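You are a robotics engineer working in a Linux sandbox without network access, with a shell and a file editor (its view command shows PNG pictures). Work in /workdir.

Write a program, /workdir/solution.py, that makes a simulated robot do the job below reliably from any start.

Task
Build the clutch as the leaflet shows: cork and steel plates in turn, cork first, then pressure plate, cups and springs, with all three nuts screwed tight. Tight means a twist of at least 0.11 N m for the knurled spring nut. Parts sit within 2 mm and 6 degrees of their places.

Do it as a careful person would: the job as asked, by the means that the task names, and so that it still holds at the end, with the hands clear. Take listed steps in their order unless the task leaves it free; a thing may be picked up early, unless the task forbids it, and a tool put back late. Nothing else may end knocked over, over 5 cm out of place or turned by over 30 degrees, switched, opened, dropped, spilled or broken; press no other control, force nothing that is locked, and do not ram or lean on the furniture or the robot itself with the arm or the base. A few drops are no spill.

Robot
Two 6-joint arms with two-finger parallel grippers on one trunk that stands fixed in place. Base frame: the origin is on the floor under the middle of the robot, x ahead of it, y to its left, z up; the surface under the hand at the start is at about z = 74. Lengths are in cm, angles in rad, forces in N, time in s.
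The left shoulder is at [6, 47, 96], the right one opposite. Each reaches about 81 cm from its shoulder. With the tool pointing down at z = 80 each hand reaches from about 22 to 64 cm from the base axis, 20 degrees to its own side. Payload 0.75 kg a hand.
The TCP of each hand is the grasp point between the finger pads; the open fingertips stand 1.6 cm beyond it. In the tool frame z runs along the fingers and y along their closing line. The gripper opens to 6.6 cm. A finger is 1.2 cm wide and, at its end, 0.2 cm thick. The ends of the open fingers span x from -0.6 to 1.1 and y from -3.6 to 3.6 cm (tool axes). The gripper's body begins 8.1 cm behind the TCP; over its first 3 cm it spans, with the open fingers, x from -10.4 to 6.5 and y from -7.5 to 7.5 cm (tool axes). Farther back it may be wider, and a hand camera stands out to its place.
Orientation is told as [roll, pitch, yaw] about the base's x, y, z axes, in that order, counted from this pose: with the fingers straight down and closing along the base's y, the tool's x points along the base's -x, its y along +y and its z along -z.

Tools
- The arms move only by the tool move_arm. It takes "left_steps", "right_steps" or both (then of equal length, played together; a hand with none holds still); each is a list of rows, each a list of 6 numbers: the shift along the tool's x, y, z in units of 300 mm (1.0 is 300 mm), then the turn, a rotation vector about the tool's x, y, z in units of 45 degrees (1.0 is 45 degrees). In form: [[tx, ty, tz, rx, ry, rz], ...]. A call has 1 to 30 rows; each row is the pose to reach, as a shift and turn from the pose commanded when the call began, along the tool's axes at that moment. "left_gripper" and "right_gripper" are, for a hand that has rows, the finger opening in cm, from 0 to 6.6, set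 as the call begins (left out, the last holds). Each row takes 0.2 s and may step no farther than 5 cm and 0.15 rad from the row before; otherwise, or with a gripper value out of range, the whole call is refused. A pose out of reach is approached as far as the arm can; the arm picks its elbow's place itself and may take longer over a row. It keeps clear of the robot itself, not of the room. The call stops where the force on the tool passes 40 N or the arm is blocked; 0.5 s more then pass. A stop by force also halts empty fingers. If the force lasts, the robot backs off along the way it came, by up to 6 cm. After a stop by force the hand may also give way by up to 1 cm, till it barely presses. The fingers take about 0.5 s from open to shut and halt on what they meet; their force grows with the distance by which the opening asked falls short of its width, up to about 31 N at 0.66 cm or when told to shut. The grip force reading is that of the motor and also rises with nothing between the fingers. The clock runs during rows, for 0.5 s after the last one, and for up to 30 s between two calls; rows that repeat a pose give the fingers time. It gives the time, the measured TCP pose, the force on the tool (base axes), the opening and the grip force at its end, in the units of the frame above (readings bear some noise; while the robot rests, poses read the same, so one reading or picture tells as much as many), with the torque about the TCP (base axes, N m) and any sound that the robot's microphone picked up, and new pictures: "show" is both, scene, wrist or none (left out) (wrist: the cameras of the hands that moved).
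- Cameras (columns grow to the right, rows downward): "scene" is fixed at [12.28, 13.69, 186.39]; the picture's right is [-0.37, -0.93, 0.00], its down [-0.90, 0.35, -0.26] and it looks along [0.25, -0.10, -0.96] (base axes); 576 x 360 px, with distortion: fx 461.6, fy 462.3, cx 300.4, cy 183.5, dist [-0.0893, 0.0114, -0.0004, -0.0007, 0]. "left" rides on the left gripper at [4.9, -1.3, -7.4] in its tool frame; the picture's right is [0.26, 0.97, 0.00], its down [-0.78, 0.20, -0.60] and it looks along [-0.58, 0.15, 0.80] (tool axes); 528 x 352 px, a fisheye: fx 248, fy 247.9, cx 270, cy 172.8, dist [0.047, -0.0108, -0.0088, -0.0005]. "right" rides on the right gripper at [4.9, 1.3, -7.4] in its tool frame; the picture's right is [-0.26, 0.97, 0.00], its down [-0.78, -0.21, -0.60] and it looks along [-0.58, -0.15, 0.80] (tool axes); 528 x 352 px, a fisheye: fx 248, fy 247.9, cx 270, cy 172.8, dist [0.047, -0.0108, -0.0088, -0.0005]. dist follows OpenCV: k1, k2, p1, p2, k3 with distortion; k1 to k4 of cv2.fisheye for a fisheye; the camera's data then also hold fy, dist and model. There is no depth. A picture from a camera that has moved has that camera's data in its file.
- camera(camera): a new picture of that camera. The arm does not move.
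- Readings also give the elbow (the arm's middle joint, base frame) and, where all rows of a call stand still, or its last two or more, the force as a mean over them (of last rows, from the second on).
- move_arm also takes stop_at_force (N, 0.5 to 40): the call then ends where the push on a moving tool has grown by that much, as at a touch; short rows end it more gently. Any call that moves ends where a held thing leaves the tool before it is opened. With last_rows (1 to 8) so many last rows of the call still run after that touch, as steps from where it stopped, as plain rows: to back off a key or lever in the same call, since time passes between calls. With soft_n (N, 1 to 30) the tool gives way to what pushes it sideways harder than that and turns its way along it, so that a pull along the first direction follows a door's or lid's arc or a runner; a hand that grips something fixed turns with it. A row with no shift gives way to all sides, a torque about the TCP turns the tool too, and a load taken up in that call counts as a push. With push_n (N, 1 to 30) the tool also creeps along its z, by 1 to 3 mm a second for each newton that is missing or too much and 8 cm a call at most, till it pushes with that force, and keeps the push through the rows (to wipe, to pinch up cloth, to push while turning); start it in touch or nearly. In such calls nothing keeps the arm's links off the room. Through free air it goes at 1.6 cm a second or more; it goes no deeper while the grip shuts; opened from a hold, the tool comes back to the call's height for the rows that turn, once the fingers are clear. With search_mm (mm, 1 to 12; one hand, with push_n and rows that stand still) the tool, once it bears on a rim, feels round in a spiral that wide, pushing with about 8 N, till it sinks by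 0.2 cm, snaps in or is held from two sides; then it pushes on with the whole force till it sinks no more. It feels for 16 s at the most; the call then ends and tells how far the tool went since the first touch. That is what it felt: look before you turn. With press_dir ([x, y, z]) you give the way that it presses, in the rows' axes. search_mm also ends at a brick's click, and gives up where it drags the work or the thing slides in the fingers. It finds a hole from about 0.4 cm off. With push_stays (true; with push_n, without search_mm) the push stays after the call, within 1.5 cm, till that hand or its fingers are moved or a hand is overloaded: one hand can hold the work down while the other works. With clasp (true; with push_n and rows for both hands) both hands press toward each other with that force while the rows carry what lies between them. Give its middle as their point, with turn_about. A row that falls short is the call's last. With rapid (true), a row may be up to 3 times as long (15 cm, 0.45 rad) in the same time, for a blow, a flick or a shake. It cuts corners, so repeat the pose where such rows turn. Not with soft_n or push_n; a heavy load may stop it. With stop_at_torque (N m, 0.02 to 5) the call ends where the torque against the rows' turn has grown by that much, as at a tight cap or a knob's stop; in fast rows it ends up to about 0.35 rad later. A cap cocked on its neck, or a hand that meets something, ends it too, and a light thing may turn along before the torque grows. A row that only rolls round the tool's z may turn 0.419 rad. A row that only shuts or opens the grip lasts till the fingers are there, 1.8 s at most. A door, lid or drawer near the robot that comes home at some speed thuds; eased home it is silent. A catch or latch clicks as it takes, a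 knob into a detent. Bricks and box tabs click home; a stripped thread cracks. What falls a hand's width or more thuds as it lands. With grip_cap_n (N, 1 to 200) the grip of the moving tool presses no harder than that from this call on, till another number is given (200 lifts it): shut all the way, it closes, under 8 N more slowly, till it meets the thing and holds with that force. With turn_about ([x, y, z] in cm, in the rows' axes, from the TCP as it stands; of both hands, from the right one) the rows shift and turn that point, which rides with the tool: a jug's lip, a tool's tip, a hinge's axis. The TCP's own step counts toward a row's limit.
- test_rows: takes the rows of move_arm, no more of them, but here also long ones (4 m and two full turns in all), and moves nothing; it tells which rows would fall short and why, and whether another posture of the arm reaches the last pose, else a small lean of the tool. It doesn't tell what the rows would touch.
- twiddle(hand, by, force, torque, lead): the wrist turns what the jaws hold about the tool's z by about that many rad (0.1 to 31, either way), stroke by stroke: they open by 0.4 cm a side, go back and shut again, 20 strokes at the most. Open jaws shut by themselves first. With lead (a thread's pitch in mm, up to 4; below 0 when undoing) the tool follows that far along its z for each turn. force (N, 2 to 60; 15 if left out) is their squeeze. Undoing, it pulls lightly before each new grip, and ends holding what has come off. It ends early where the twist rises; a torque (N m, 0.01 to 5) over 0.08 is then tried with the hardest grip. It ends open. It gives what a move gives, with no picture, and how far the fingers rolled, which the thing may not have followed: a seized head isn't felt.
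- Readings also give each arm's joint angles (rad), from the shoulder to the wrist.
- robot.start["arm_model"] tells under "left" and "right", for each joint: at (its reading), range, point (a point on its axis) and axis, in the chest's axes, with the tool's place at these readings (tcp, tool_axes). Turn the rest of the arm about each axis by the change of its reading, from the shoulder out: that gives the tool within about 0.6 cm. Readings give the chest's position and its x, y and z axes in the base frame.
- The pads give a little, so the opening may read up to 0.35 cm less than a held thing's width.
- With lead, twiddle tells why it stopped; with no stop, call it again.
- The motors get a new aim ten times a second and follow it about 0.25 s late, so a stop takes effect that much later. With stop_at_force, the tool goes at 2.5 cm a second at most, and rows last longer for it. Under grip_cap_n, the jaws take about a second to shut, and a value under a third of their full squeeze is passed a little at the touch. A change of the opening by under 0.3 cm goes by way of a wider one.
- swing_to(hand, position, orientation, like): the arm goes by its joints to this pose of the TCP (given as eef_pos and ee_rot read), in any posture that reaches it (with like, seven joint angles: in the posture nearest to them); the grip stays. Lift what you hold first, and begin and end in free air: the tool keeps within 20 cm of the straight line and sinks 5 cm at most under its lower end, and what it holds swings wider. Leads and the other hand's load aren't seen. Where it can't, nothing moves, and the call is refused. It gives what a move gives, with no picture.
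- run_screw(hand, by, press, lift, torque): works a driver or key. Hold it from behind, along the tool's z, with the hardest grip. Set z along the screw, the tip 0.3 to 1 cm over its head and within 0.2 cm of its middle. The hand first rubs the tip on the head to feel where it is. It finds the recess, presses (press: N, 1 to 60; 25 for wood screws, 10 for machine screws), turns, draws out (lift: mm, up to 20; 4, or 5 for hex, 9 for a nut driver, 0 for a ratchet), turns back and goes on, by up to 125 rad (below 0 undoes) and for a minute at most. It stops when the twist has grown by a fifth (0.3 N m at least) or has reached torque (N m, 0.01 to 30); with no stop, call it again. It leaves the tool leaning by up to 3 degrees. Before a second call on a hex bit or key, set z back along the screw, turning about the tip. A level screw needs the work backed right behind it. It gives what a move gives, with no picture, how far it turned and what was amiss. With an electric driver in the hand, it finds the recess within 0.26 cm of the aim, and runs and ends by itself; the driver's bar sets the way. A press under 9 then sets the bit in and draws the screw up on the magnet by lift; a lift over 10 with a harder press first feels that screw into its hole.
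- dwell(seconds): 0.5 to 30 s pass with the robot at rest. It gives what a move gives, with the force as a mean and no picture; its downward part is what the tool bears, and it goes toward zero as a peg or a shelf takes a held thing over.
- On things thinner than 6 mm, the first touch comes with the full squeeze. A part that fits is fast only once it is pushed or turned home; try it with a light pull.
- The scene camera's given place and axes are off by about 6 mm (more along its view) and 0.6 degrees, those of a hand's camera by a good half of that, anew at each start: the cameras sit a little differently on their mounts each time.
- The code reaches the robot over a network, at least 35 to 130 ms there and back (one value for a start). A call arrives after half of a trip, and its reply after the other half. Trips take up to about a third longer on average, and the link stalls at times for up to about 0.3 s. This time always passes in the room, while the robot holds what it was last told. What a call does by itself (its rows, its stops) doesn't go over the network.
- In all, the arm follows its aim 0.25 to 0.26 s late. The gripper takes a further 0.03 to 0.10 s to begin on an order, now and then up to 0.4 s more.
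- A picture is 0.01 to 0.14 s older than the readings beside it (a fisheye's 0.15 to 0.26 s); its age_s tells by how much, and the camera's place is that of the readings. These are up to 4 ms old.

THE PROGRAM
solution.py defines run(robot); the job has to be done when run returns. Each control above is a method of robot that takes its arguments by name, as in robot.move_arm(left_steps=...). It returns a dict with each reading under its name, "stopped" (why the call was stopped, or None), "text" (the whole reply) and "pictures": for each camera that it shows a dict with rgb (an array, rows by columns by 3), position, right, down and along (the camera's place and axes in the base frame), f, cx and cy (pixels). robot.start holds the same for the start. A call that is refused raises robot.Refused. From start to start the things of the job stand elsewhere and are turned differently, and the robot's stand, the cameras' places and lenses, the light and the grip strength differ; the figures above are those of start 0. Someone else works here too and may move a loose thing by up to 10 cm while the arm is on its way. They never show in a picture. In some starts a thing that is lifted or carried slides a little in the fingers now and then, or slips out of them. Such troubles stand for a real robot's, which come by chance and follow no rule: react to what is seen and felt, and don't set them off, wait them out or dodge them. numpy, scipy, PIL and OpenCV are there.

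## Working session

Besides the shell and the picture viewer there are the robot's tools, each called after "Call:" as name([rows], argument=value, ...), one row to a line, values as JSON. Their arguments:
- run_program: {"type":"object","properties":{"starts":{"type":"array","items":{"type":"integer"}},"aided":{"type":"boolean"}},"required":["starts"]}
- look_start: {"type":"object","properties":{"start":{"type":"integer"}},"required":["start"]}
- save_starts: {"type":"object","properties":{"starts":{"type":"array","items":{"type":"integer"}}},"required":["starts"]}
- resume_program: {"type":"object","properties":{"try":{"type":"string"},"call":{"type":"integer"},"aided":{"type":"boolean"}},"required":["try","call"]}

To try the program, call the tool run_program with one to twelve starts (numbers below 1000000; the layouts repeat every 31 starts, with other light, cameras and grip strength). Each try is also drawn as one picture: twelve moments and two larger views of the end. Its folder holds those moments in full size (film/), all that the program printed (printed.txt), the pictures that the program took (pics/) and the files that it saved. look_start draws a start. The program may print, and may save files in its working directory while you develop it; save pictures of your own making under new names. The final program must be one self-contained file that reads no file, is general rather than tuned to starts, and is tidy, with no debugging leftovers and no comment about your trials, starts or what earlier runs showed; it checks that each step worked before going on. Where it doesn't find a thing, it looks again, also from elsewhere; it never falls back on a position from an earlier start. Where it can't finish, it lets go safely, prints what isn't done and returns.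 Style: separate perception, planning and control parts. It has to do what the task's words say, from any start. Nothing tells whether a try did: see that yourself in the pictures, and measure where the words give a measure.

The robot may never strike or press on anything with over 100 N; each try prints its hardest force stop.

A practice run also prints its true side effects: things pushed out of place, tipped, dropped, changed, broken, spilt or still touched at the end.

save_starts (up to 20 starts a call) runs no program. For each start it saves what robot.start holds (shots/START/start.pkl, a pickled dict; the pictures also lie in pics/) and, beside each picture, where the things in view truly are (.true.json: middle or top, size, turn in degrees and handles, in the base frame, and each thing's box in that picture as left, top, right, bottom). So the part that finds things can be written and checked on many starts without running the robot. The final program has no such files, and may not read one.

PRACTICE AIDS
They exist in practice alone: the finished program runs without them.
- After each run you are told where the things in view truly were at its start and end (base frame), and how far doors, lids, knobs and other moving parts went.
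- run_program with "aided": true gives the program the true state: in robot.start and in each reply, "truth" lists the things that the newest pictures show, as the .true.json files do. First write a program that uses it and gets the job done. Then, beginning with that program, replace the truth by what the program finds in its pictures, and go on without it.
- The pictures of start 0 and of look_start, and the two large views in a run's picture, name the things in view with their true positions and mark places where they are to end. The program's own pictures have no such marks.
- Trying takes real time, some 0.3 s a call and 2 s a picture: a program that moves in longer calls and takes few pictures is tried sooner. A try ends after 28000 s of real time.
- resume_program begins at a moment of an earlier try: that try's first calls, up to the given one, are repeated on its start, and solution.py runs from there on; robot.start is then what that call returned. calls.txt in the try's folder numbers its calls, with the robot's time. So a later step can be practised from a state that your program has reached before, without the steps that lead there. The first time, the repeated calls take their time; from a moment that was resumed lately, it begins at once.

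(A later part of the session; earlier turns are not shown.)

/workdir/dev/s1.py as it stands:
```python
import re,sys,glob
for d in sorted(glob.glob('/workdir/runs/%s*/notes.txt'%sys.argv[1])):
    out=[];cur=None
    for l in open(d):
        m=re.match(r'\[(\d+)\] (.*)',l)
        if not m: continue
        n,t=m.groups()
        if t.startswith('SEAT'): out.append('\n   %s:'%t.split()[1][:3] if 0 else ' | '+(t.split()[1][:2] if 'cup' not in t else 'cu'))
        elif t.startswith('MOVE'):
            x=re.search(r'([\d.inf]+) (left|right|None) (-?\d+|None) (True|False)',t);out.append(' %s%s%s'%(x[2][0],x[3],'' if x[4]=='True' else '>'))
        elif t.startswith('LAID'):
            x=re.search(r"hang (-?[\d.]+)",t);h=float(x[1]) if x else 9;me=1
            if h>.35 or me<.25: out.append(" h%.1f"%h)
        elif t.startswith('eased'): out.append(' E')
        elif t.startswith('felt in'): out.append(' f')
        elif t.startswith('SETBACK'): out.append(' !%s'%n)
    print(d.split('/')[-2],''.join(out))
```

Call:
run_program(starts=[311,312,314,315,316,318,319,320,322,323,326,327], aided=true)

```text
start 311: the program ran to its end; ended at 1420 s after 730 calls; force stops 0; side effects: none; picture: runs/031_start311/film.png
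truly, at the start (base frame, cm): clutch basket middle [51.7, 13.0, 78.3], turned -88.0 degrees; cork plate middle [41.7, 37.7, 76.5], turned -81.0 degrees; steel plate middle [43.2, -13.8, 76.4], turned -111.0 degrees; cork plate middle [55.3, 37.7, 76.5], turned -69.0 degrees; steel plate middle [41.5, -27.5, 76.4], turned -92.0 degrees; cork plate middle [41.7, 51.5, 76.5], turned -96.0 degrees; steel plate middle [55.0, -29.2, 76.4], turned -117.0 degrees; cork plate middle [55.3, 51.5, 76.5], turned -75.0 degrees; pressure plate middle [48.2, -15.5, 77.2], turned -14.0 degrees; spring cup middle [35.4, 26.9, 76.4], turned 178.0 degrees; clutch spring middle [32.7, 13.6, 75.5], turned -71.0 degrees; spring cup middle [46.3, 60.3, 75.0], turned -17.0 degrees; clutch spring middle [47.4, 23.9, 75.5], turned -171.0 degrees; spring cup middle [39.9, 6.7, 75.0], turned 129.0 degrees; clutch spring middle [45.4, -1.7, 76.9], turned 174.0 degrees; knurled spring nut middle [30.6, -16.7, 74.8], turned 22.0 degrees
truly, at the end (base frame, cm): clutch basket middle [51.2, 13.6, 78.3], turned -87.0 degrees; cork plate middle [51.2, 13.6, 78.8], turned -147.0 degrees; cork plate middle [51.2, 13.6, 79.3], turned -27.0 degrees; cork plate middle [51.2, 13.6, 78.3], turned -147.0 degrees; cork plate middle [51.2, 13.6, 79.8], turned -147.0 degrees; pressure plate middle [51.2, 13.6, 80.8], turned -87.0 degrees; spring cup middle [50.0, 15.4, 79.6], turned 165.0 degrees; clutch spring middle [50.0, 15.4, 80.2], turned -55.0 degrees; spring cup middle [53.2, 13.7, 79.6], turned -62.0 degrees; clutch spring middle [53.2, 13.8, 80.2], turned 172.0 degrees; spring cup middle [50.2, 11.8, 79.6], turned 84.0 degrees; clutch spring middle [50.3, 11.8, 80.2], turned 174.0 degrees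; knurled spring nut middle [50.2, 11.7, 82.5], turned 46.0 degrees; knurled spring nut middle [50.0, 15.4, 82.5], turned -159.0 degrees; knurled spring nut middle [53.3, 13.7, 82.5], turned 108.0 degrees; clutch parts board middle [48.5, 41.5, 75.1], turned -90.0 degrees
The clutch is built, and all three nuts are tight.

start 312: the program ran to its end; ended at 1542 s after 756 calls; force stops 0; side effects: none; picture: runs/031_start312/film.png
truly, at the start (base frame, cm): clutch basket middle [42.3, 9.1, 78.3], turned 81.0 degrees; cork plate middle [38.9, 35.4, 76.5], turned -80.0 degrees; steel plate middle [37.9, -16.8, 76.4], turned -104.0 degrees; cork plate middle [52.5, 35.6, 76.5], turned -68.0 degrees; steel plate middle [37.9, -30.6, 76.4], turned -85.0 degrees; cork plate middle [38.8, 49.2, 76.5], turned -95.0 degrees; steel plate middle [51.5, -30.6, 76.7], turned -110.0 degrees; cork plate middle [52.4, 49.4, 76.5], turned -74.0 degrees; pressure plate middle [52.7, -25.4, 76.9], turned 12.0 degrees; spring cup middle [57.3, 14.4, 75.0], turned 119.0 degrees; clutch spring middle [25.5, 36.2, 75.5], turned 72.0 degrees; spring cup middle [26.6, 5.2, 75.0], turned -141.0 degrees; clutch spring middle [33.6, 23.2, 76.9], turned -112.0 degrees; spring cup middle [27.3, 21.9, 75.0], turned -6.0 degrees; clutch spring middle [35.3, -4.3, 76.9], turned -100.0 degrees; knurled spring nut middle [27.8, -11.1, 74.8], turned -113.0 degrees
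truly, at the end (base frame, cm): clutch basket middle [42.2, 9.4, 78.3], turned 81.0 degrees; cork plate middle [42.2, 9.4, 79.8], turned -99.0 degrees; pressure plate middle [42.1, 9.4, 80.8], turned 82.0 degrees; spring cup middle [43.4, 11.0, 79.6], turned 66.0 degrees; clutch spring middle [42.9, 7.5, 80.2], turned 45.0 degrees; spring cup middle [40.0, 9.7, 79.6], turned -119.0 degrees; clutch spring middle [40.0, 9.7, 80.2], turned -124.0 degrees; spring cup middle [42.9, 7.5, 79.6], turned -16.0 degrees; clutch spring middle [43.4, 11.0, 80.2], turned -84.0 degrees; knurled spring nut middle [42.9, 7.4, 82.5], turned -81.0 degrees; knurled spring nut middle [43.5, 11.0, 82.5], turned 155.0 degrees; knurled spring nut middle [40.1, 9.7, 82.5], turned 168.0 degrees; clutch parts board middle [45.7, 39.3, 75.1], turned -89.0 degrees; folded blue t-shirt middle [45.9, -68.4, 76.9], turned -89.0 degrees; folded blue t-shirt middle [47.6, -67.9, 74.9], turned -91.0 degrees; clutch fittings board middle [44.5, -20.6, 75.1], turned -90.0 degrees
Setback: the cork plate slipped out
Setback: the nut is not where it was
Setback: the nut is not where it was
The clutch is built, and all three nuts are tight.

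start 314: the program ran to its end; ended at 1428 s after 699 calls; force stops 0; side effects: none; picture: runs/031_start314/film.png
truly, at the start (base frame, cm): clutch basket middle [47.0, 24.1, 78.3], turned 108.0 degrees; cork plate middle [40.5, 51.0, 76.5], turned -74.0 degrees; steel plate middle [38.3, -2.6, 76.4], turned -103.0 degrees; cork plate middle [54.0, 52.7, 76.5], turned -62.0 degrees; steel plate middle [38.4, -16.4, 76.4], turned -86.0 degrees; cork plate middle [38.8, 64.7, 76.5], turned -89.0 degrees; steel plate middle [52.0, -16.2, 76.7], turned -109.0 degrees; cork plate middle [52.3, 66.4, 76.5], turned -68.0 degrees; pressure plate middle [49.7, -10.4, 76.8], turned 157.0 degrees; spring cup middle [31.6, 28.0, 75.0], turned 72.0 degrees; clutch spring middle [49.6, 41.0, 76.9], turned 32.0 degrees; spring cup middle [61.7, 18.6, 75.0], turned 61.0 degrees; clutch spring middle [64.1, 29.0, 75.5], turned -151.0 degrees; spring cup middle [67.0, 53.0, 75.0], turned -99.0 degrees; clutch spring middle [58.0, 16.0, 75.5], turned -119.0 degrees; knurled spring nut middle [31.3, 22.8, 74.8], turned 160.0 degrees
truly, at the end (base frame, cm): clutch basket middle [46.8, 24.3, 78.3], turned 109.0 degrees; cork plate middle [46.8, 24.3, 79.3], turned -131.0 degrees; cork plate middle [46.8, 24.3, 79.8], turned -71.0 degrees; pressure plate middle [46.8, 24.3, 80.8], turned -132.0 degrees; spring cup middle [44.8, 23.7, 79.6], turned 89.0 degrees; clutch spring middle [44.8, 23.7, 80.2], turned 1.0 degrees; spring cup middle [47.2, 26.4, 79.6], turned 33.0 degrees; clutch spring middle [47.1, 26.4, 80.2], turned 173.0 degrees; spring cup middle [48.3, 22.9, 79.6], turned -130.0 degrees; clutch spring middle [48.3, 22.9, 80.2], turned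 -108.0 degrees; knurled spring nut middle [48.4, 22.9, 82.5], turned 173.0 degrees; knurled spring nut middle [47.2, 26.4, 82.5], turned -8.0 degrees; knurled spring nut middle [44.8, 23.6, 82.5], turned 45.0 degrees; folded blue t-shirt middle [50.9, -53.4, 76.9], turned -89.0 degrees; clutch parts board middle [46.8, 55.6, 75.1], turned -83.0 degrees; folded blue t-shirt middle [52.6, -52.9, 74.9], turned -91.0 degrees
The clutch is built, and all three nuts are tight.

start 315: the program ran to its end; ended at 1492 s after 733 calls; force stops 0; side effects: none; picture: runs/031_start315/film.png
truly, at the start (base frame, cm): clutch basket middle [44.9, 9.3, 78.3], turned -172.0 degrees; cork plate middle [38.4, 32.7, 76.5], turned -81.0 degrees; steel plate middle [36.7, -14.7, 76.4], turned -104.0 degrees; cork plate middle [52.0, 32.7, 76.5], turned -69.0 degrees; steel plate middle [36.7, -28.5, 76.4], turned -87.0 degrees; cork plate middle [38.5, 46.5, 76.5], turned -96.0 degrees; steel plate middle [50.3, -28.5, 76.4], turned -110.0 degrees; cork plate middle [52.1, 46.5, 76.5], turned -75.0 degrees; pressure plate middle [47.7, -11.0, 76.9], turned -6.0 degrees; spring cup middle [47.0, 17.8, 74.9], turned 5.0 degrees; clutch spring middle [25.8, 37.4, 75.5], turned -37.0 degrees; spring cup middle [43.0, 56.4, 75.0], turned 10.0 degrees; clutch spring middle [28.1, 12.7, 75.5], turned -65.0 degrees; spring cup middle [27.5, 2.5, 75.0], turned -52.0 degrees; clutch spring middle [60.6, -16.5, 75.5], turned -146.0 degrees; knurled spring nut middle [57.1, 10.0, 74.8], turned 148.0 degrees
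truly, at the end (base frame, cm): clutch basket middle [43.9, 10.0, 78.3], turned -176.0 degrees; cork plate middle [43.9, 10.0, 79.3], turned 4.0 degrees; cork plate middle [43.9, 10.0, 79.8], turned -116.0 degrees; pressure plate middle [43.9, 9.9, 80.8], turned -55.0 degrees; spring cup middle [42.0, 10.8, 79.6], turned 117.0 degrees; clutch spring middle [45.6, 11.1, 80.2], turned -52.0 degrees; spring cup middle [44.0, 7.8, 79.6], turned -48.0 degrees; clutch spring middle [44.0, 7.8, 80.2], turned -54.0 degrees; spring cup middle [45.6, 11.1, 79.6], turned 19.0 degrees; clutch spring middle [42.0, 10.8, 80.2], turned -130.0 degrees; knurled spring nut middle [42.0, 10.9, 82.5], turned 176.0 degrees; knurled spring nut middle [44.0, 7.9, 82.5], turned -103.0 degrees; knurled spring nut middle [45.6, 11.1, 82.5], turned -153.0 degrees; clutch parts board middle [45.2, 36.5, 75.1], turned -90.0 degrees; folded blue t-shirt middle [45.9, -68.4, 76.9], turned -89.0 degrees; folded blue t-shirt middle [47.6, -67.9, 74.9], turned -91.0 degrees
The clutch is built, and all three nuts are tight.

start 316: the program ran to its end; ended at 1596 s after 770 calls; force stops 0; side effects: none; picture: runs/031_start316/film.png
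truly, at the start (base frame, cm): clutch basket middle [46.5, 19.0, 78.3], turned -90.0 degrees; cork plate middle [37.2, 47.2, 76.5], turned -87.0 degrees; steel plate middle [36.9, -6.1, 76.4], turned -103.0 degrees; cork plate middle [50.7, 45.7, 76.5], turned -75.0 degrees; steel plate middle [37.2, -19.9, 76.4], turned -84.0 degrees; cork plate middle [38.7, 60.9, 76.5], turned -102.0 degrees; steel plate middle [50.8, -19.6, 76.4], turned -109.0 degrees; cork plate middle [52.2, 59.5, 76.5], turned -81.0 degrees; pressure plate middle [39.8, -7.9, 77.3], turned -94.0 degrees; spring cup middle [56.8, 17.3, 75.0], turned -115.0 degrees; clutch spring middle [34.1, 34.9, 76.9], turned 123.0 degrees; spring cup middle [31.8, 13.0, 75.0], turned -118.0 degrees; clutch spring middle [52.1, 31.2, 74.6], turned -6.0 degrees; spring cup middle [35.0, 24.2, 75.0], turned -152.0 degrees; clutch spring middle [27.5, 1.8, 75.5], turned 117.0 degrees; knurled spring nut middle [57.2, 26.8, 74.8], turned -168.0 degrees
truly, at the end (base frame, cm): clutch basket middle [45.8, 19.4, 78.3], turned -91.0 degrees; cork plate middle [45.8, 19.4, 79.8], turned 149.0 degrees; pressure plate middle [45.9, 19.4, 80.8], turned 29.0 degrees; spring cup middle [44.7, 17.6, 79.6], turned 79.0 degrees; clutch spring middle [44.9, 21.2, 80.2], turned 104.0 degrees; spring cup middle [47.9, 19.4, 79.6], turned -109.0 degrees; clutch spring middle [46.8, 17.5, 81.1], turned -99.0 degrees; spring cup middle [44.8, 21.3, 79.6], turned -154.0 degrees; clutch spring middle [48.0, 19.4, 80.2], turned 143.0 degrees; knurled spring nut middle [47.9, 19.3, 82.5], turned 178.0 degrees; knurled spring nut middle [44.7, 17.6, 82.5], turned 6.0 degrees; knurled spring nut middle [44.8, 21.2, 82.5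], turned -25.0 degrees; folded blue t-shirt middle [45.9, -58.4, 76.9], turned -89.0 degrees; clutch parts board middle [44.4, 50.3, 75.1], turned -96.0 degrees; folded blue t-shirt middle [47.6, -57.9, 74.9], turned -91.0 degrees
The clutch is built, and all three nuts are tight.

start 318: the program ran to its end; ended at 1768 s after 980 calls; force stops 1, the hardest at 40 N; side effects: none; picture: runs/031_start318/film.png
truly, at the start (base frame, cm): clutch basket middle [52.8, 3.3, 78.3], turned -93.0 degrees; cork plate middle [42.5, 29.1, 76.5], turned -83.0 degrees; steel plate middle [40.8, -24.4, 76.4], turned -101.0 degrees; cork plate middle [56.1, 28.6, 76.5], turned -71.0 degrees; steel plate middle [41.6, -38.2, 76.4], turned -84.0 degrees; cork plate middle [43.1, 42.9, 76.5], turned -98.0 degrees; steel plate middle [55.2, -37.4, 76.4], turned -107.0 degrees; cork plate middle [56.7, 42.3, 76.5], turned -77.0 degrees; pressure plate middle [51.0, -27.3, 77.0], turned -146.0 degrees; spring cup middle [37.9, 11.6, 75.0], turned 147.0 degrees; clutch spring middle [46.7, 16.9, 76.9], turned 14.0 degrees; spring cup middle [31.9, 15.9, 75.0], turned 65.0 degrees; clutch spring middle [30.3, 29.0, 75.5], turned -152.0 degrees; spring cup middle [38.9, -2.3, 75.0], turned -88.0 degrees; clutch spring middle [42.1, 9.2, 75.5], turned 89.0 degrees; knurled spring nut middle [30.3, -9.3, 74.8], turned 27.0 degrees
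truly, at the end (base frame, cm): clutch basket middle [52.7, 3.5, 78.3], turned -93.0 degrees; cork plate middle [52.7, 3.5, 78.3], turned -154.0 degrees; cork plate middle [52.7, 3.5, 79.3], turned -33.0 degrees; cork plate middle [52.7, 3.5, 79.8], turned 87.0 degrees; cork plate middle [52.7, 3.5, 78.8], turned -153.0 degrees; pressure plate middle [52.6, 3.4, 80.8], turned 146.0 degrees; spring cup middle [51.7, 5.3, 79.6], turned 141.0 degrees; clutch spring middle [51.7, 5.3, 80.2], turned -13.0 degrees; spring cup middle [51.5, 1.7, 79.6], turned 44.0 degrees; clutch spring middle [51.5, 1.7, 80.2], turned -105.0 degrees; spring cup middle [54.7, 3.3, 79.6], turned -65.0 degrees; clutch spring middle [54.7, 3.3, 80.2], turned 129.0 degrees; knurled spring nut middle [54.8, 3.4, 82.5], turned 33.0 degrees; knurled spring nut middle [51.7, 5.4, 82.5], turned -159.0 degrees; knurled spring nut middle [51.5, 1.7, 82.5], turned -138.0 degrees; clutch parts board middle [49.5, 32.6, 75.1], turned -92.0 degrees
Setback: stopped in row 2 (right hand): the force on the tool passed its limit at 40 N (the readings are from after the stop); the commanded pose is now the measured one
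The clutch is built, and all three nuts are tight.

start 319: the program ran to its end; ended at 1643 s after 812 calls; force stops 0; side effects: none; picture: runs/031_start319/film.png
truly, at the start (base frame, cm): clutch basket middle [51.2, 24.5, 78.3], turned -91.0 degrees; cork plate middle [43.7, 49.2, 76.5], turned -79.0 degrees; steel plate middle [39.0, -1.1, 76.4], turned -101.0 degrees; cork plate middle [57.3, 49.6, 76.5], turned -67.0 degrees; steel plate middle [39.8, -14.8, 76.4], turned -82.0 degrees; cork plate middle [43.3, 63.0, 76.5], turned -94.0 degrees; steel plate middle [53.4, -14.1, 76.4], turned -107.0 degrees; cork plate middle [56.9, 63.4, 76.5], turned -73.0 degrees; pressure plate middle [44.4, -6.8, 77.2], turned 169.0 degrees; spring cup middle [38.9, 32.4, 75.0], turned 26.0 degrees; clutch spring middle [31.2, 53.2, 75.5], turned 113.0 degrees; spring cup middle [31.9, 57.0, 75.0], turned 77.0 degrees; clutch spring middle [61.0, 16.9, 75.5], turned 21.0 degrees; spring cup middle [31.3, 31.4, 75.0], turned 114.0 degrees; clutch spring middle [43.4, 13.7, 74.6], turned -177.0 degrees; knurled spring nut middle [39.3, 8.1, 76.2], turned 175.0 degrees
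truly, at the end (base frame, cm): clutch basket middle [50.7, 25.0, 78.3], turned -89.0 degrees; cork plate middle [50.7, 25.0, 79.8], turned -149.0 degrees; pressure plate middle [50.7, 25.0, 80.8], turned -89.0 degrees; spring cup middle [49.6, 26.7, 79.6], turned 27.0 degrees; clutch spring middle [52.7, 25.0, 80.2], turned 61.0 degrees; spring cup middle [49.7, 23.2, 79.6], turned -15.0 degrees; clutch spring middle [49.6, 26.8, 80.2], turned -32.0 degrees; spring cup middle [52.8, 25.0, 79.6], turned 113.0 degrees; clutch spring middle [49.7, 23.2, 80.2], turned -51.0 degrees; knurled spring nut middle [52.8, 25.0, 82.5], turned -163.0 degrees; knurled spring nut middle [49.6, 26.8, 82.5], turned 142.0 degrees; knurled spring nut middle [49.7, 23.2, 82.5], turned -155.0 degrees; folded blue t-shirt middle [50.9, -53.4, 76.9], turned -89.0 degrees; clutch parts board middle [50.4, 53.2, 75.1], turned -88.0 degrees; folded blue t-shirt middle [52.6, -52.9, 74.9], turned -91.0 degrees
Setback: the basket is not where it was
The clutch is built, and all three nuts are tight.

start 320: the program ran to its end; ended at 1594 s after 753 calls; force stops 0; side effects: none; picture: runs/031_start320/film.png
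truly, at the start (base frame, cm): clutch basket middle [47.6, -10.2, 78.3], turned -91.0 degrees; cork plate middle [36.9, 17.9, 76.5], turned -82.0 degrees; steel plate middle [36.7, -34.7, 76.4], turned -104.0 degrees; cork plate middle [50.5, 17.6, 76.5], turned -70.0 degrees; steel plate middle [36.7, -48.5, 76.4], turned -87.0 degrees; cork plate middle [37.2, 31.7, 76.5], turned -97.0 degrees; steel plate middle [50.3, -48.5, 76.4], turned -110.0 degrees; cork plate middle [50.8, 31.4, 76.5], turned -76.0 degrees; pressure plate middle [50.8, -38.1, 77.0], turned 33.0 degrees; spring cup middle [29.5, -3.7, 75.0], turned 155.0 degrees; clutch spring middle [28.2, -15.3, 75.5], turned 45.0 degrees; spring cup middle [25.8, 0.4, 75.0], turned -157.0 degrees; clutch spring middle [60.7, 17.5, 75.5], turned 87.0 degrees; spring cup middle [33.3, -2.7, 75.0], turned 98.0 degrees; clutch spring middle [39.0, -20.8, 75.5], turned 81.0 degrees; knurled spring nut middle [32.0, -17.5, 74.8], turned -25.0 degrees
truly, at the end (base frame, cm): clutch basket middle [47.5, -10.2, 78.3], turned -91.0 degrees; cork plate middle [47.5, -10.2, 78.3], turned 149.0 degrees; cork plate middle [47.5, -10.1, 79.3], turned -91.0 degrees; cork plate middle [47.5, -10.2, 78.8], turned -151.0 degrees; cork plate middle [47.5, -10.2, 79.8], turned -151.0 degrees; pressure plate middle [47.5, -10.1, 80.8], turned 151.0 degrees; spring cup middle [46.5, -11.9, 79.6], turned 138.0 degrees; clutch spring middle [49.7, -10.2, 80.2], turned -21.0 degrees; spring cup middle [46.5, -8.3, 79.6], turned -161.0 degrees; clutch spring middle [46.4, -11.9, 80.2], turned 81.0 degrees; spring cup middle [49.6, -10.1, 79.6], turned 82.0 degrees; clutch spring middle [46.5, -8.3, 80.2], turned 75.0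 degrees; knurled spring nut middle [49.6, -10.2, 82.5], turned -14.0 degrees; knurled spring nut middle [46.5, -12.0, 82.5], turned -115.0 degrees; knurled spring nut middle [46.5, -8.3, 82.5], turned -148.0 degrees; clutch fittings board middle [43.5, -38.5, 75.1], turned -90.0 degrees
Setback: the cork plate is not where it was
The clutch is built, and all three nuts are tight.

start 322: the program ran to its end; ended at 1050 s after 401 calls; force stops 0; side effects: none; picture: runs/031_start322/film.png
truly, at the start (base frame, cm): clutch basket middle [47.3, 18.4, 78.3], turned -99.0 degrees; cork plate middle [36.7, 42.7, 76.5], turned -81.0 degrees; steel plate middle [37.3, -7.6, 76.4], turned -105.0 degrees; cork plate middle [50.3, 42.7, 76.5], turned -69.0 degrees; steel plate middle [37.0, -21.4, 76.4], turned -88.0 degrees; cork plate middle [36.7, 56.5, 76.5], turned -96.0 degrees; steel plate middle [50.6, -21.7, 76.4], turned -111.0 degrees; cork plate middle [50.3, 56.5, 76.5], turned -75.0 degrees; pressure plate middle [44.4, -7.9, 77.2], turned 49.0 degrees; spring cup middle [34.2, 26.4, 75.0], turned 151.0 degrees; clutch spring middle [54.4, 65.6, 75.5], turned -149.0 degrees; spring cup middle [35.6, 15.6, 75.0], turned -161.0 degrees; clutch spring middle [31.7, 19.8, 75.5], turned -14.0 degrees; spring cup middle [60.3, 45.9, 75.0], turned 101.0 degrees; clutch spring middle [32.8, 2.7, 76.9], turned 90.0 degrees; knurled spring nut middle [27.7, -0.3, 74.8], turned -109.0 degrees
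truly, at the end (base frame, cm): clutch basket middle [47.3, 18.4, 78.3], turned -99.0 degrees; pressure plate middle [47.3, 18.4, 80.8], turned 20.0 degrees; clutch spring middle [54.4, 65.6, 75.5], turned -149.0 degrees; clutch spring middle [31.7, 19.8, 75.5], turned -14.0 degrees; spring cup middle [58.2, 43.3, 74.9], turned 88.0 degrees; clutch spring middle [32.8, 2.7, 76.9], turned 90.0 degrees; clutch parts board middle [43.5, 46.5, 75.1], turned -90.0 degrees; folded blue t-shirt middle [45.9, -58.4, 76.9], turned -89.0 degrees; folded blue t-shirt middle [47.6, -57.9, 74.9], turned -91.0 degrees
Setback: a part slipped out of the fingers
Setback: a part slipped out of the fingers
Cannot go on: no spring cup was found
Not put in: spring cup, spring, spring, spring, nut, nut, nut

start 323: the program ran to its end; ended at 1630 s after 805 calls; force stops 0; side effects: none; picture: runs/031_start323/film.png
truly, at the start (base frame, cm): clutch basket middle [42.3, 9.2, 78.3], turned -89.0 degrees; cork plate middle [36.1, 35.8, 76.5], turned -75.0 degrees; steel plate middle [36.6, -14.6, 76.4], turned -105.0 degrees; cork plate middle [49.6, 37.1, 76.5], turned -63.0 degrees; steel plate middle [36.7, -28.5, 76.4], turned -85.0 degrees; cork plate middle [34.7, 49.5, 76.5], turned -90.0 degrees; steel plate middle [50.3, -28.5, 76.4], turned -110.0 degrees; cork plate middle [48.3, 50.8, 76.5], turned -69.0 degrees; pressure plate middle [41.1, -18.0, 77.2], turned 69.0 degrees; spring cup middle [27.3, 2.9, 75.0], turned -21.0 degrees; clutch spring middle [53.1, 4.2, 75.5], turned -119.0 degrees; spring cup middle [56.9, 11.5, 75.0], turned -180.0 degrees; clutch spring middle [28.8, 19.7, 75.5], turned -31.0 degrees; spring cup middle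 [52.4, 11.3, 75.0], turned -72.0 degrees; clutch spring middle [57.9, -14.3, 75.5], turned 154.0 degrees; knurled spring nut middle [56.3, -10.8, 76.2], turned -172.0 degrees
truly, at the end (base frame, cm): clutch basket middle [42.2, 9.4, 78.3], turned -89.0 degrees; cork plate middle [42.2, 9.4, 79.8], turned -149.0 degrees; pressure plate middle [42.2, 9.5, 80.8], turned 150.0 degrees; spring cup middle [44.3, 9.4, 79.6], turned 5.0 degrees; clutch spring middle [41.1, 11.3, 80.2], turned -93.0 degrees; spring cup middle [41.2, 7.6, 79.6], turned 118.0 degrees; clutch spring middle [44.4, 9.4, 80.2], turned -34.0 degrees; spring cup middle [41.1, 11.3, 79.6], turned 2.0 degrees; clutch spring middle [41.2, 7.7, 80.2], turned 161.0 degrees; knurled spring nut middle [41.2, 7.6, 82.5], turned -146.0 degrees; knurled spring nut middle [41.1, 11.2, 82.5], turned 115.0 degrees; knurled spring nut middle [44.3, 9.5, 82.5], turned -103.0 degrees; clutch parts board middle [42.5, 40.2, 75.1], turned -84.0 degrees; folded blue t-shirt middle [45.9, -68.4, 76.9], turned -89.0 degrees; folded blue t-shirt middle [47.6, -67.9, 74.9], turned -91.0 degrees; clutch fittings board middle [43.5, -18.5, 75.1], turned -90.0 degrees
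The clutch is built, and all three nuts are tight.

start 326: the program ran to its end; ended at 1804 s after 618 calls; force stops 0; side effects: none; picture: runs/031_start326/film.png
truly, at the start (base frame, cm): clutch basket middle [51.5, 14.0, 78.3], turned -90.0 degrees; cork plate middle [41.7, 37.7, 76.5], turned -81.0 degrees; steel plate middle [39.7, -13.0, 76.4], turned -97.0 degrees; cork plate middle [55.3, 37.7, 76.5], turned -69.0 degrees; steel plate middle [41.5, -26.7, 76.4], turned -80.0 degrees; cork plate middle [41.7, 51.5, 76.5], turned -96.0 degrees; steel plate middle [55.0, -25.0, 76.4], turned -103.0 degrees; cork plate middle [55.3, 51.5, 76.5], turned -75.0 degrees; pressure plate middle [55.1, -14.5, 77.0], turned 44.0 degrees; spring cup middle [32.3, 53.9, 75.0], turned -56.0 degrees; clutch spring middle [63.7, 6.5, 75.5], turned -176.0 degrees; spring cup middle [56.3, 25.5, 76.4], turned -159.0 degrees; clutch spring middle [37.9, 7.4, 75.5], turned 126.0 degrees; spring cup middle [40.1, 22.5, 75.0], turned -156.0 degrees; clutch spring middle [41.2, 18.9, 75.5], turned 148.0 degrees; knurled spring nut middle [37.2, 13.5, 74.8], turned -166.0 degrees
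truly, at the end (base frame, cm): clutch basket middle [50.4, 15.1, 78.3], turned -84.0 degrees; cork plate middle [50.4, 15.0, 79.8], turned -84.0 degrees; pressure plate middle [50.4, 15.1, 80.8], turned 36.0 degrees; spring cup middle [52.5, 15.2, 79.6], turned 160.0 degrees; clutch spring middle [49.2, 16.7, 80.2], turned 139.0 degrees; spring cup middle [49.2, 16.8, 79.6], turned -150.0 degrees; clutch spring middle [52.5, 15.2, 80.2], turned 170.0 degrees; knurled spring nut middle [37.2, 13.5, 74.8], turned -166.0 degrees; knurled spring nut middle [47.7, 1.7, 74.8], turned -126.0 degrees; clutch parts board middle [48.5, 41.5, 75.1], turned -90.0 degrees; folded blue t-shirt middle [50.9, -63.4, 76.9], turned -89.0 degrees; folded blue t-shirt middle [52.6, -62.9, 74.9], turned -91.0 degrees; clutch fittings board middle [46.9, -15.9, 75.1], turned -83.0 degrees
Setback: a part slipped out of the fingers
Setback: a part slipped out of the fingers
Setback: the spring cannot be taken from where it seems to lie
Setback: the spring cannot be taken from where it seems to lie
Setback: the spring cannot be taken from where it seems to lie
Setback: the spring cannot be taken from where it seems to lie
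Setback: the spring cannot be taken from where it seems to lie
Setback: the spring cannot be taken from where it seems to lie
Setback: the spring cannot be taken from where it seems to lie
Setback: the spring cannot be taken from where it seems to lie
Cannot go on: no spring was found
Not put in: spring, nut, nut, nut

start 327: the program ran to its end; ended at 2085 s after 1163 calls; force stops 0; side effects: none; picture: runs/031_start327/film.png
truly, at the start (base frame, cm): clutch basket middle [55.4, -0.5, 78.3], turned -93.0 degrees; cork plate middle [46.7, 22.7, 76.5], turned -81.0 degrees; steel plate middle [47.3, -26.3, 76.4], turned -102.0 degrees; cork plate middle [60.3, 22.7, 76.5], turned -69.0 degrees; steel plate middle [47.7, -40.1, 76.4], turned -83.0 degrees; cork plate middle [46.7, 36.5, 76.5], turned -96.0 degrees; steel plate middle [61.3, -39.6, 76.4], turned -108.0 degrees; cork plate middle [60.3, 36.5, 76.5], turned -75.0 degrees; pressure plate middle [60.8, -40.7, 77.3], turned -72.0 degrees; spring cup middle [43.1, 7.4, 74.9], turned -174.0 degrees; clutch spring middle [41.4, -4.6, 75.5], turned 7.0 degrees; spring cup middle [66.6, 8.6, 75.0], turned 34.0 degrees; clutch spring middle [69.1, 35.6, 75.5], turned 174.0 degrees; spring cup middle [36.0, 23.9, 75.0], turned -142.0 degrees; clutch spring middle [42.1, -0.4, 75.5], turned -147.0 degrees; knurled spring nut middle [38.0, -28.3, 74.8], turned 102.0 degrees
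truly, at the end (base frame, cm): clutch basket middle [55.1, -0.6, 78.3], turned -94.0 degrees; cork plate middle [55.1, -0.7, 79.3], turned -153.0 degrees; cork plate middle [55.1, -0.6, 78.3], turned -34.0 degrees; cork plate middle [55.1, -0.7, 79.8], turned -153.0 degrees; cork plate middle [55.1, -0.6, 78.8], turned -93.0 degrees; pressure plate middle [55.1, -0.6, 80.8], turned 26.0 degrees; spring cup middle [54.2, 1.2, 79.6], turned 27.0 degrees; clutch spring middle [54.2, 1.2, 80.2], turned -2.0 degrees; spring cup middle [57.2, -0.8, 79.6], turned 36.0 degrees; clutch spring middle [53.9, -2.4, 80.2], turned 117.0 degrees; spring cup middle [53.9, -2.4, 79.6], turned -170.0 degrees; clutch spring middle [57.2, -0.8, 80.2], turned -157.0 degrees; knurled spring nut middle [54.2, 1.3, 82.5], turned -147.0 degrees; knurled spring nut middle [57.2, -0.8, 82.5], turned 119.0 degrees; knurled spring nut middle [54.0, -2.4, 82.5], turned -121.0 degrees; clutch fittings board middle [54.2, -29.8, 75.1], turned -88.0 degrees
Setback: a part slipped out of the fingers
Setback: a part slipped out of the fingers
Setback: a part slipped out of the fingers
Setback: a part slipped out of the fingers
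Setback: the nut's thread did not catch
The clutch is built, and all three nuts are tight.
```

```bash
cd /workdir; python3 dev/s1.py 031; grep -n "SEAT\|LAID\|SETBACK" runs/031_start316/notes.txt | sed -n '/SEAT spring cup/,$p' | cut -c1-230
```

```text
031_start311  | co l0 | st r8> l15 | co l0 | st r0> l15 | co l0 | st r-15> l15 | co l0 | pr r0> l30 | cu l12 | cu l0 | cu l0 | sp l12 | sp l0 h0.5 | sp l22 | nu l12 f | nu l0 f | nu l30 f
031_start312  | co l0 | st r30 | co l0 | st r30 | co l0 !138 l0 | st r-15> l15 | co l0 | pr r30 f f f | cu l0 | cu l0 | cu l12 | sp l0 h0.5 | sp l0 h0.5 | sp l12 | nu l0 f | nu l12 f | nu r42 !612 r42 !619 r-30> l0 f
031_start314  | co l0 | st l-15 | co l0 | st r0> l-15 | co l0 | st r0> l-15 | co l0 | pr r15> l0 | cu l0 | cu l12 | cu l22 | sp l0 | sp l12 h0.5 | sp l12 | nu l0 f | nu l0 f | nu l12 f
031_start315  | co l0 | st l30 | co l0 | st r0> l15 | co l0 | st r0> l15 | co l0 | pr r30 f f f | cu l0 | cu l0 | cu l90> l-62 | sp l0 | sp l0 h0.5 | sp r30 | nu l0 f | nu l12 f | nu l22 f
031_start316  | co l0 | st l-15 h1.7 h1.7 E | co l0 | st r0> l-15 h0.7 | co l0 | st r0> l-15 | co l0 | pr r0> l0 | cu l0 | cu l0 | cu l0 | sp l0 h0.4 | sp l0 h0.4 | sp l66 f f f h9.0 h9.0 h2.6 E | nu l0 f | nu l22 f | nu r22> l0 f
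031_start318  | co l15 | st r30 | co l15 | st r30 | co l15 | st r30 !142 r0> r30 | co l-15 f | pr r30 | cu l30 | cu l12 | cu r30 | sp l30 f h9.0 h0.5 | sp l22 | sp l22 | nu l30 f | nu l22 f | nu r30 f
031_start319  | co l0 | st l-15 | co l0 | st r0> l15 | co l0 | st r0> l15 | co l0 | pr r0> l0 | cu l0 | cu l0 f | cu l0 | sp l0 h0.7 | sp l22 | sp l66 !344 l0 h0.7 h0.6 | nu l0 f | nu l0 f | nu l-90> l-66 f
031_start320  | co l0> r15 | st r-15 | co l0> r15 | st r-15 | co l0> r15 | st r15 | co l0> r15 !208 r22 | pr r0 | cu r0 | cu r0 h9.0 | cu r0 | sp r0 | sp r0 h0.4 | sp l42 | nu r0 f | nu r0 f | nu r0 f
031_start322  | co l0 | st l-15 !81 l-15 | co l0 | st r0> l15 | co l0 | st r0> l15 | co l0 | pr r0> l15 | cu l0 | cu l0 | cu l0 !306
031_start323  | co l0 | st r30 h1.4 h1.4 E h1.6 E | co l0 | st r30 | co l0 | st r30 | co l0 | pr r30 | cu l0 | cu l0 | cu l12 | sp l0 | sp l22 h1.6 | sp r22 | nu l0 f | nu l22 f | nu r30 f
031_start326  | co l0 | st l30 | co l0 | st r0> l15 !119 l-15 | co l0 | st r0> l15 | co l0 | pr r0> l15 | cu l0 | cu l0 f | cu l0 | sp l12 h0.4 | sp l0 h0.4 | sp NNone !390 NNone NNone !403 NNone !414 NNone !427 NNone !440 NNone !453 NNone !466 NNone !479 NNone !550
031_start327  | co l30 !60 | st r30 | co l30 !104 l30 | st r30 !132 r30 | co l30 | st r-15> r30 | co l30 | pr r30 !234 r30 | cu l42 | cu r54 | cu r36 f | sp r36 | sp l30 | sp l36 | nu r42 f | nu l30 f f f f f !728 r36 f | nu l42 f
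434:[259] SEAT spring cup sim 669 real 1155
468:[276] LAID spring cup hang 0.15 [0.   2.13 5.68] yaw 0.0 lean 0.3 want [0.   2.11 5.53] yaw 0.0 lean 0.0 ('TRUE', [48.7, 19.0, 79.6], -105.0, 0) ('TRUE', [46.5, 19.0, 78.3], -90.0, 0)
469:[276] SEAT spring cup sim 702 real 1207
503:[293] LAID spring cup hang 0.09 [-1.82 -1.05  5.61] yaw -0.0 lean 0.1 want [-1.83 -1.05  5.53] yaw 0.0 lean 0.0 ('TRUE', [45.5, 20.8, 79.6], -152.0, 0) ('TRUE', [46.5, 19.0, 78.3], -90.0, 0)
504:[293] SEAT spring cup sim 732 real 1256
546:[318] LAID spring cup hang 0.25 [ 1.81 -1.18  5.76] yaw 0.0 lean 1.0 want [ 1.83 -1.06  5.53] yaw 0.0 lean 0.0 ('TRUE', [45.4, 17.1, 79.6], 80.0, 0) ('TRUE', [46.5, 19.0, 78.3], -90.0, 0)
547:[318] SEAT spring sim 774 real 1317
582:[335] LAID spring hang 0.37 [-0.03  2.08  6.5 ] yaw -0.0 lean 0.8 want [0.   2.11 6.15] yaw 0.0 lean 0.0 ('TRUE', [48.5, 19.0, 80.2], 147.0, 0) ('TRUE', [46.5, 19.0, 78.3], -90.0, 0)
583:[335] SEAT spring sim 805 real 1365
624:[358] LAID spring hang 0.44 [-1.88 -1.08  6.58] yaw -0.0 lean 0.5 want [-1.83 -1.05  6.15] yaw 0.0 lean 0.0 ('TRUE', [45.5, 20.7, 80.2], 108.0, 0) ('TRUE', [46.5, 19.0, 78.3], -90.0, 0)
625:[358] SEAT spring sim 840 real 1415
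683:[395] LAID spring not seen
688:[396] LAID spring not seen
693:[397] LAID spring hang 2.61 [ 1.8  -0.92  8.7 ] yaw -0.0 lean 3.0 want [ 1.83 -1.06  6.15] yaw 0.0 lean 0.0 ('TRUE', [46.9, 18.2, 82.3], 42.0, 59) ('TRUE', [46.5, 19.0, 78.3], -90.0, 0)
701:[404] LAID spring hang 0.17 [ 1.87 -1.06  6.3 ] yaw -0.0 lean 1.2 want [ 1.83 -1.06  6.15] yaw 0.0 lean 0.0 ('TRUE', [46.9, 18.2, 82.3], 42.0, 59) ('TRUE', [46.5, 19.0, 78.3], -90.0, 0)
702:[404] SEAT nut sim 946 real 1615
735:[425] LAID nut hang -0.21 [-0.04  2.11  9.17] yaw 0.0 lean 1.1 want [0.   2.11 9.4 ] yaw 0.0 lean 0.0 ('TRUE', [48.6, 19.0, 83.1], 151.0, 0) ('TRUE', [46.5, 19.0, 78.3], -90.0, 0)
852:[520] SEAT nut sim 1157 real 2080
884:[540] LAID nut hang -0.37 [-1.91 -1.09  9.02] yaw 0.0 lean 0.5 want [-1.83 -1.05  9.4 ] yaw 0.0 lean 0.0 ('TRUE', [48.5, 19.1, 82.5], 180.0, 0) ('TRUE', [46.4, 19.1, 78.3], -90.0, 0)
1007:[641] SEAT nut sim 1360 real 2601
1055:[675] LAID nut hang -0.20 [ 1.82 -1.07  9.19] yaw -0.0 lean 0.9 want [ 1.83 -1.06  9.4 ] yaw 0.0 lean 0.0 ('TRUE', [48.3, 19.3, 82.5], -180.0, 0) ('TRUE', [46.2, 19.3, 78.3], -89.0, 0)
```

```bash
cd /workdir; tac runs/031_start322/notes.txt | sed '/SEAT spring cup/q' | tac | grep -v "edge " | cut -c1-200 | head -120
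```

```text
[296] SEAT spring cup sim 699 real 1284
[296] MOVE spring cup 0.03 left 0 True [60.63 45.91 75.02] yaw 0.0 lean 0.0
[297] sight spring cup [60.57 45.97 74.98] yaw 0.0 lean 0.1 0.63 69 [-0.05  0.06 -0.03] ('TRUE', [60.3, 45.9, 75.0], 101.0, 0)
[297]    there spring cup 0.63 0.46 0.98
[298] sight spring cup [60.56 45.96 75.  ] yaw 0.0 lean 0.1 0.54 67 [-0.01 -0.01  0.01] ('TRUE', [60.3, 45.9, 75.0], 101.0, 0)
[298]    there spring cup 0.54 0.42 0.96
[304] gap 1.99 of 2.09 [-0.11  0.08  0.26  0.01]
[305] held [-0.15 -0.   -0.06 -0.12  0.43  0.  ] 0.47 50 gap 1.99 [60.59 45.9  79.76] yaw 0.3 lean 0.3 ('TRUE', [60.3, 45.8, 79.7], 101.0, 0)
[306] STOPPED stopped in row 10 (left hand): the held thing left the tool; the commanded pose is now the measured one
[306] TEXT heard: thud
[306] SETBACK a part slipped out of the fingers
[308] suspect spring cup 0.16 [46.52 41.9  75.4 ] yaw 0.0 lean 0.0
[309] identify spring cup [46.72 43.51 76.37] yaw 94.0 lean 82.4 0.23 64 ('TRUE', [58.2, 43.3, 74.9], 88.0, 82)
[309]    there spring cup 0.23 0.10 0.98
[309] suspect spring cup 0.16 [57.77 42.65 75.4 ] yaw 0.0 lean 0.0
[310] identify spring cup [58.36 43.08 76.4 ] yaw 175.1 lean 82.3 0.42 86 ('TRUE', [58.2, 43.3, 74.9], 88.0, 82)
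[310]    there spring cup 0.42 0.32 0.86
[312] identify spring cup [58.12 43.11 76.38] yaw 1.1 lean 82.0 0.48 64 ('TRUE', [58.2, 43.3, 74.9], 88.0, 82)
[312]    there spring cup 0.48 0.22 0.92
[312] identify spring cup [58.39 43.33 74.9 ] yaw 172.2 lean 82.0 0.55 62 ('TRUE', [58.2, 43.3, 74.9], 88.0, 82)
[312]    there spring cup 0.55 0.39 0.97
[312]    there spring cup 0.39 0.16 0.99
[312]    there spring cup 0.37 0.10 0.98
[312]    there spring cup 0.55 0.39 0.97
[313] suspect spring cup 0.11 [58.02 42.65 75.4 ] yaw 0.0 lean 0.0
[314] identify spring cup [58.78 43.5  74.98] yaw -13.3 lean 82.4 0.48 66 ('TRUE', [58.2, 43.3, 74.9], 88.0, 82)
[314]    there spring cup 0.48 0.19 0.91
[315] suspect spring cup 0.14 [34.02 46.9  75.4 ] yaw 0.0 lean 0.0
[316] identify spring cup [34.07 46.55 76.32] yaw -95.6 lean 82.1 0.26 62 ('TRUE', [58.2, 43.3, 74.9], 88.0, 82)
[316]    there spring cup 0.26 0.03 0.99
[316] suspect spring cup 0.14 [57.27 48.65 75.4 ] yaw 0.0 lean 0.0
[317] identify spring cup [55.55 46.75 74.92] yaw 91.2 lean 82.3 0.34 64 ('TRUE', [58.2, 43.3, 74.9], 88.0, 82)
[317]    there spring cup 0.34 0.02 0.99
[317] suspect spring cup 0.12 [45.52 47.4  75.4 ] yaw 0.0 lean 0.0
[318] identify spring cup [46.42 46.47 76.33] yaw -103.3 lean 82.1 0.20 62 ('TRUE', [58.2, 43.3, 74.9], 88.0, 82)
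[318]    there spring cup 0.20 0.04 0.99
[326] suspect spring cup 0.21 [57.98 44.76 75.4 ] yaw 0.0 lean 0.0
[327] identify spring cup [58.95 43.53 74.91] yaw 88.7 lean 82.3 0.30 66 ('TRUE', [58.2, 43.3, 74.9], 88.0, 82)
[327]    there spring cup 0.30 0.18 0.85
[327] suspect spring cup 0.13 [55.48 63.26 75.4 ] yaw 0.0 lean 0.0
[328] identify spring cup [56.68 62.05 74.91] yaw 87.8 lean 82.3 0.20 64 ('TRUE', [58.2, 43.3, 74.9], 88.0, 82)
[328]    there spring cup 0.20 0.04 0.99
[328] suspect spring cup 0.13 [23.73  9.76 75.4 ] yaw 0.0 lean 0.0
[329] identify spring cup [25.49 10.34 74.96] yaw -5.0 lean 82.2 0.24 66 ('TRUE', [46.6, 20.3, 79.6], 160.0, 0)
[329]    there spring cup 0.24 0.07 0.34
[329] suspect spring cup 0.13 [57.23 37.76 75.4 ] yaw 0.0 lean 0.0
[330] identify spring cup [56.6  39.38 74.95] yaw 110.7 lean 82.2 0.16 64 ('TRUE', [58.2, 43.3, 74.9], 88.0, 82)
[330]    there spring cup 0.16 0.05 0.98
[339] suspect spring cup 0.13 [50.41  4.02 75.4 ] yaw 0.0 lean 0.0
[341] identify spring cup [51.92  3.88 74.98] yaw 0.0 lean 0.1 0.31 70 ('TRUE', [49.4, 18.0, 79.6], -155.0, 0)
[341]    there spring cup 0.31 0.22 0.57
[341] suspect spring cup 0.12 [54.16  4.52 75.4 ] yaw 0.0 lean 0.0
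[342] identify spring cup [53.14  3.69 74.99] yaw -102.9 lean 82.3 0.31 64 ('TRUE', [49.4, 18.0, 79.6], -155.0, 0)
[342]    there spring cup 0.31 0.26 0.32
[352] suspect spring cup 0.14 [63.23  9.51 75.4 ] yaw 0.0 lean 0.0
[353] identify spring cup [65.35  8.07 74.96] yaw -113.3 lean 82.3 0.35 66 ('TRUE', [49.4, 18.0, 79.6], -155.0, 0)
[353]    there spring cup 0.35 0.18 0.98
[353] suspect spring cup 0.13 [60.48 38.26 75.4 ] yaw 0.0 lean 0.0
[354] identify spring cup [61.12 37.77 74.92] yaw 101.0 lean 82.1 0.35 62 ('TRUE', [58.2, 43.3, 74.9], 88.0, 82)
[354]    there spring cup 0.35 0.18 0.97
[354] suspect spring cup 0.10 [53.48 25.51 75.4 ] yaw 0.0 lean 0.0
[355] identify spring cup [54.72 24.07 74.93] yaw 86.1 lean 82.1 0.27 62 ('TRUE', [49.4, 18.0, 79.6], -155.0, 0)
[355]    there spring cup 0.27 0.09 0.94
[355] suspect spring cup 0.09 [24.98 10.51 75.4 ] yaw 0.0 lean 0.0
[356] identify spring cup [23.28  8.93 74.92] yaw -92.8 lean 82.2 0.14 88 ('TRUE', [46.6, 20.3, 79.6], 160.0, 0)
[356]    there spring cup 0.14 0.04 0.98
[367] suspect spring cup 0.12 [64.66 -2.73 75.4 ] yaw 0.0 lean 0.0
[368] identify spring cup [65.78 -2.81 74.94] yaw 0.0 lean 0.1 0.27 64 ('TRUE', [49.4, 18.0, 79.6], -155.0, 0)
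[368]    there spring cup 0.27 0.15 0.85
[368] suspect spring cup 0.12 [23.41 25.52 75.4 ] yaw 0.0 lean 0.0
[370] identify spring cup [22.69 23.7  74.91] yaw 102.7 lean 82.2 0.12 82 ('TRUE', [46.6, 20.3, 79.6], 160.0, 0)
[370]    there spring cup 0.12 0.03 0.98
[382] suspect spring cup 0.11 [45.48 40.76 75.4 ] yaw 0.0 lean 0.0
[383] identify spring cup [45.44 42.36 76.32] yaw 79.7 lean 82.3 0.29 64 ('TRUE', [58.2, 43.3, 74.9], 88.0, 82)
[383]    there spring cup 0.29 0.02 0.99
[383] suspect spring cup 0.11 [31.73 40.51 75.4 ] yaw 0.0 lean 0.0
[384] identify spring cup [32.62 42.   76.29] yaw -102.0 lean 82.2 0.31 84 ('TRUE', [58.2, 43.3, 74.9], 88.0, 82)
[384]    there spring cup 0.31 0.20 0.99
[397] suspect spring cup 0.11 [ 57.16 -23.23  75.4 ] yaw 0.0 lean 0.0
[398] identify spring cup [ 56.99 -22.32  74.91] yaw -97.5 lean 82.2 0.24 84 ('TRUE', [49.4, 18.0, 79.6], -155.0, 0)
[398]    there spring cup 0.24 0.06 0.99
[398] suspect spring cup 0.09 [57.41 -9.48 75.4 ] yaw 0.0 lean 0.0
[399] identify spring cup [ 55.94 -11.47  76.32] yaw 99.0 lean 82.1 0.33 54 ('TRUE', [49.4, 18.0, 79.6], -155.0, 0)
[399]    there spring cup 0.33 0.22 0.28
[399] suspect spring cup 0.08 [55.16  2.02 75.4 ] yaw 0.0 lean 0.0
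[400] identify spring cup [54.98  1.76 76.4 ] yaw 0.0 lean 0.0 0.23 80 ('TRUE', [49.4, 18.0, 79.6], -155.0, 0)
[400]    there spring cup 0.23 0.16 0.84
[400] IMPASSE no spring cup was found
[401] END sim 1050 real 1671 cpu 273 rss 326
```

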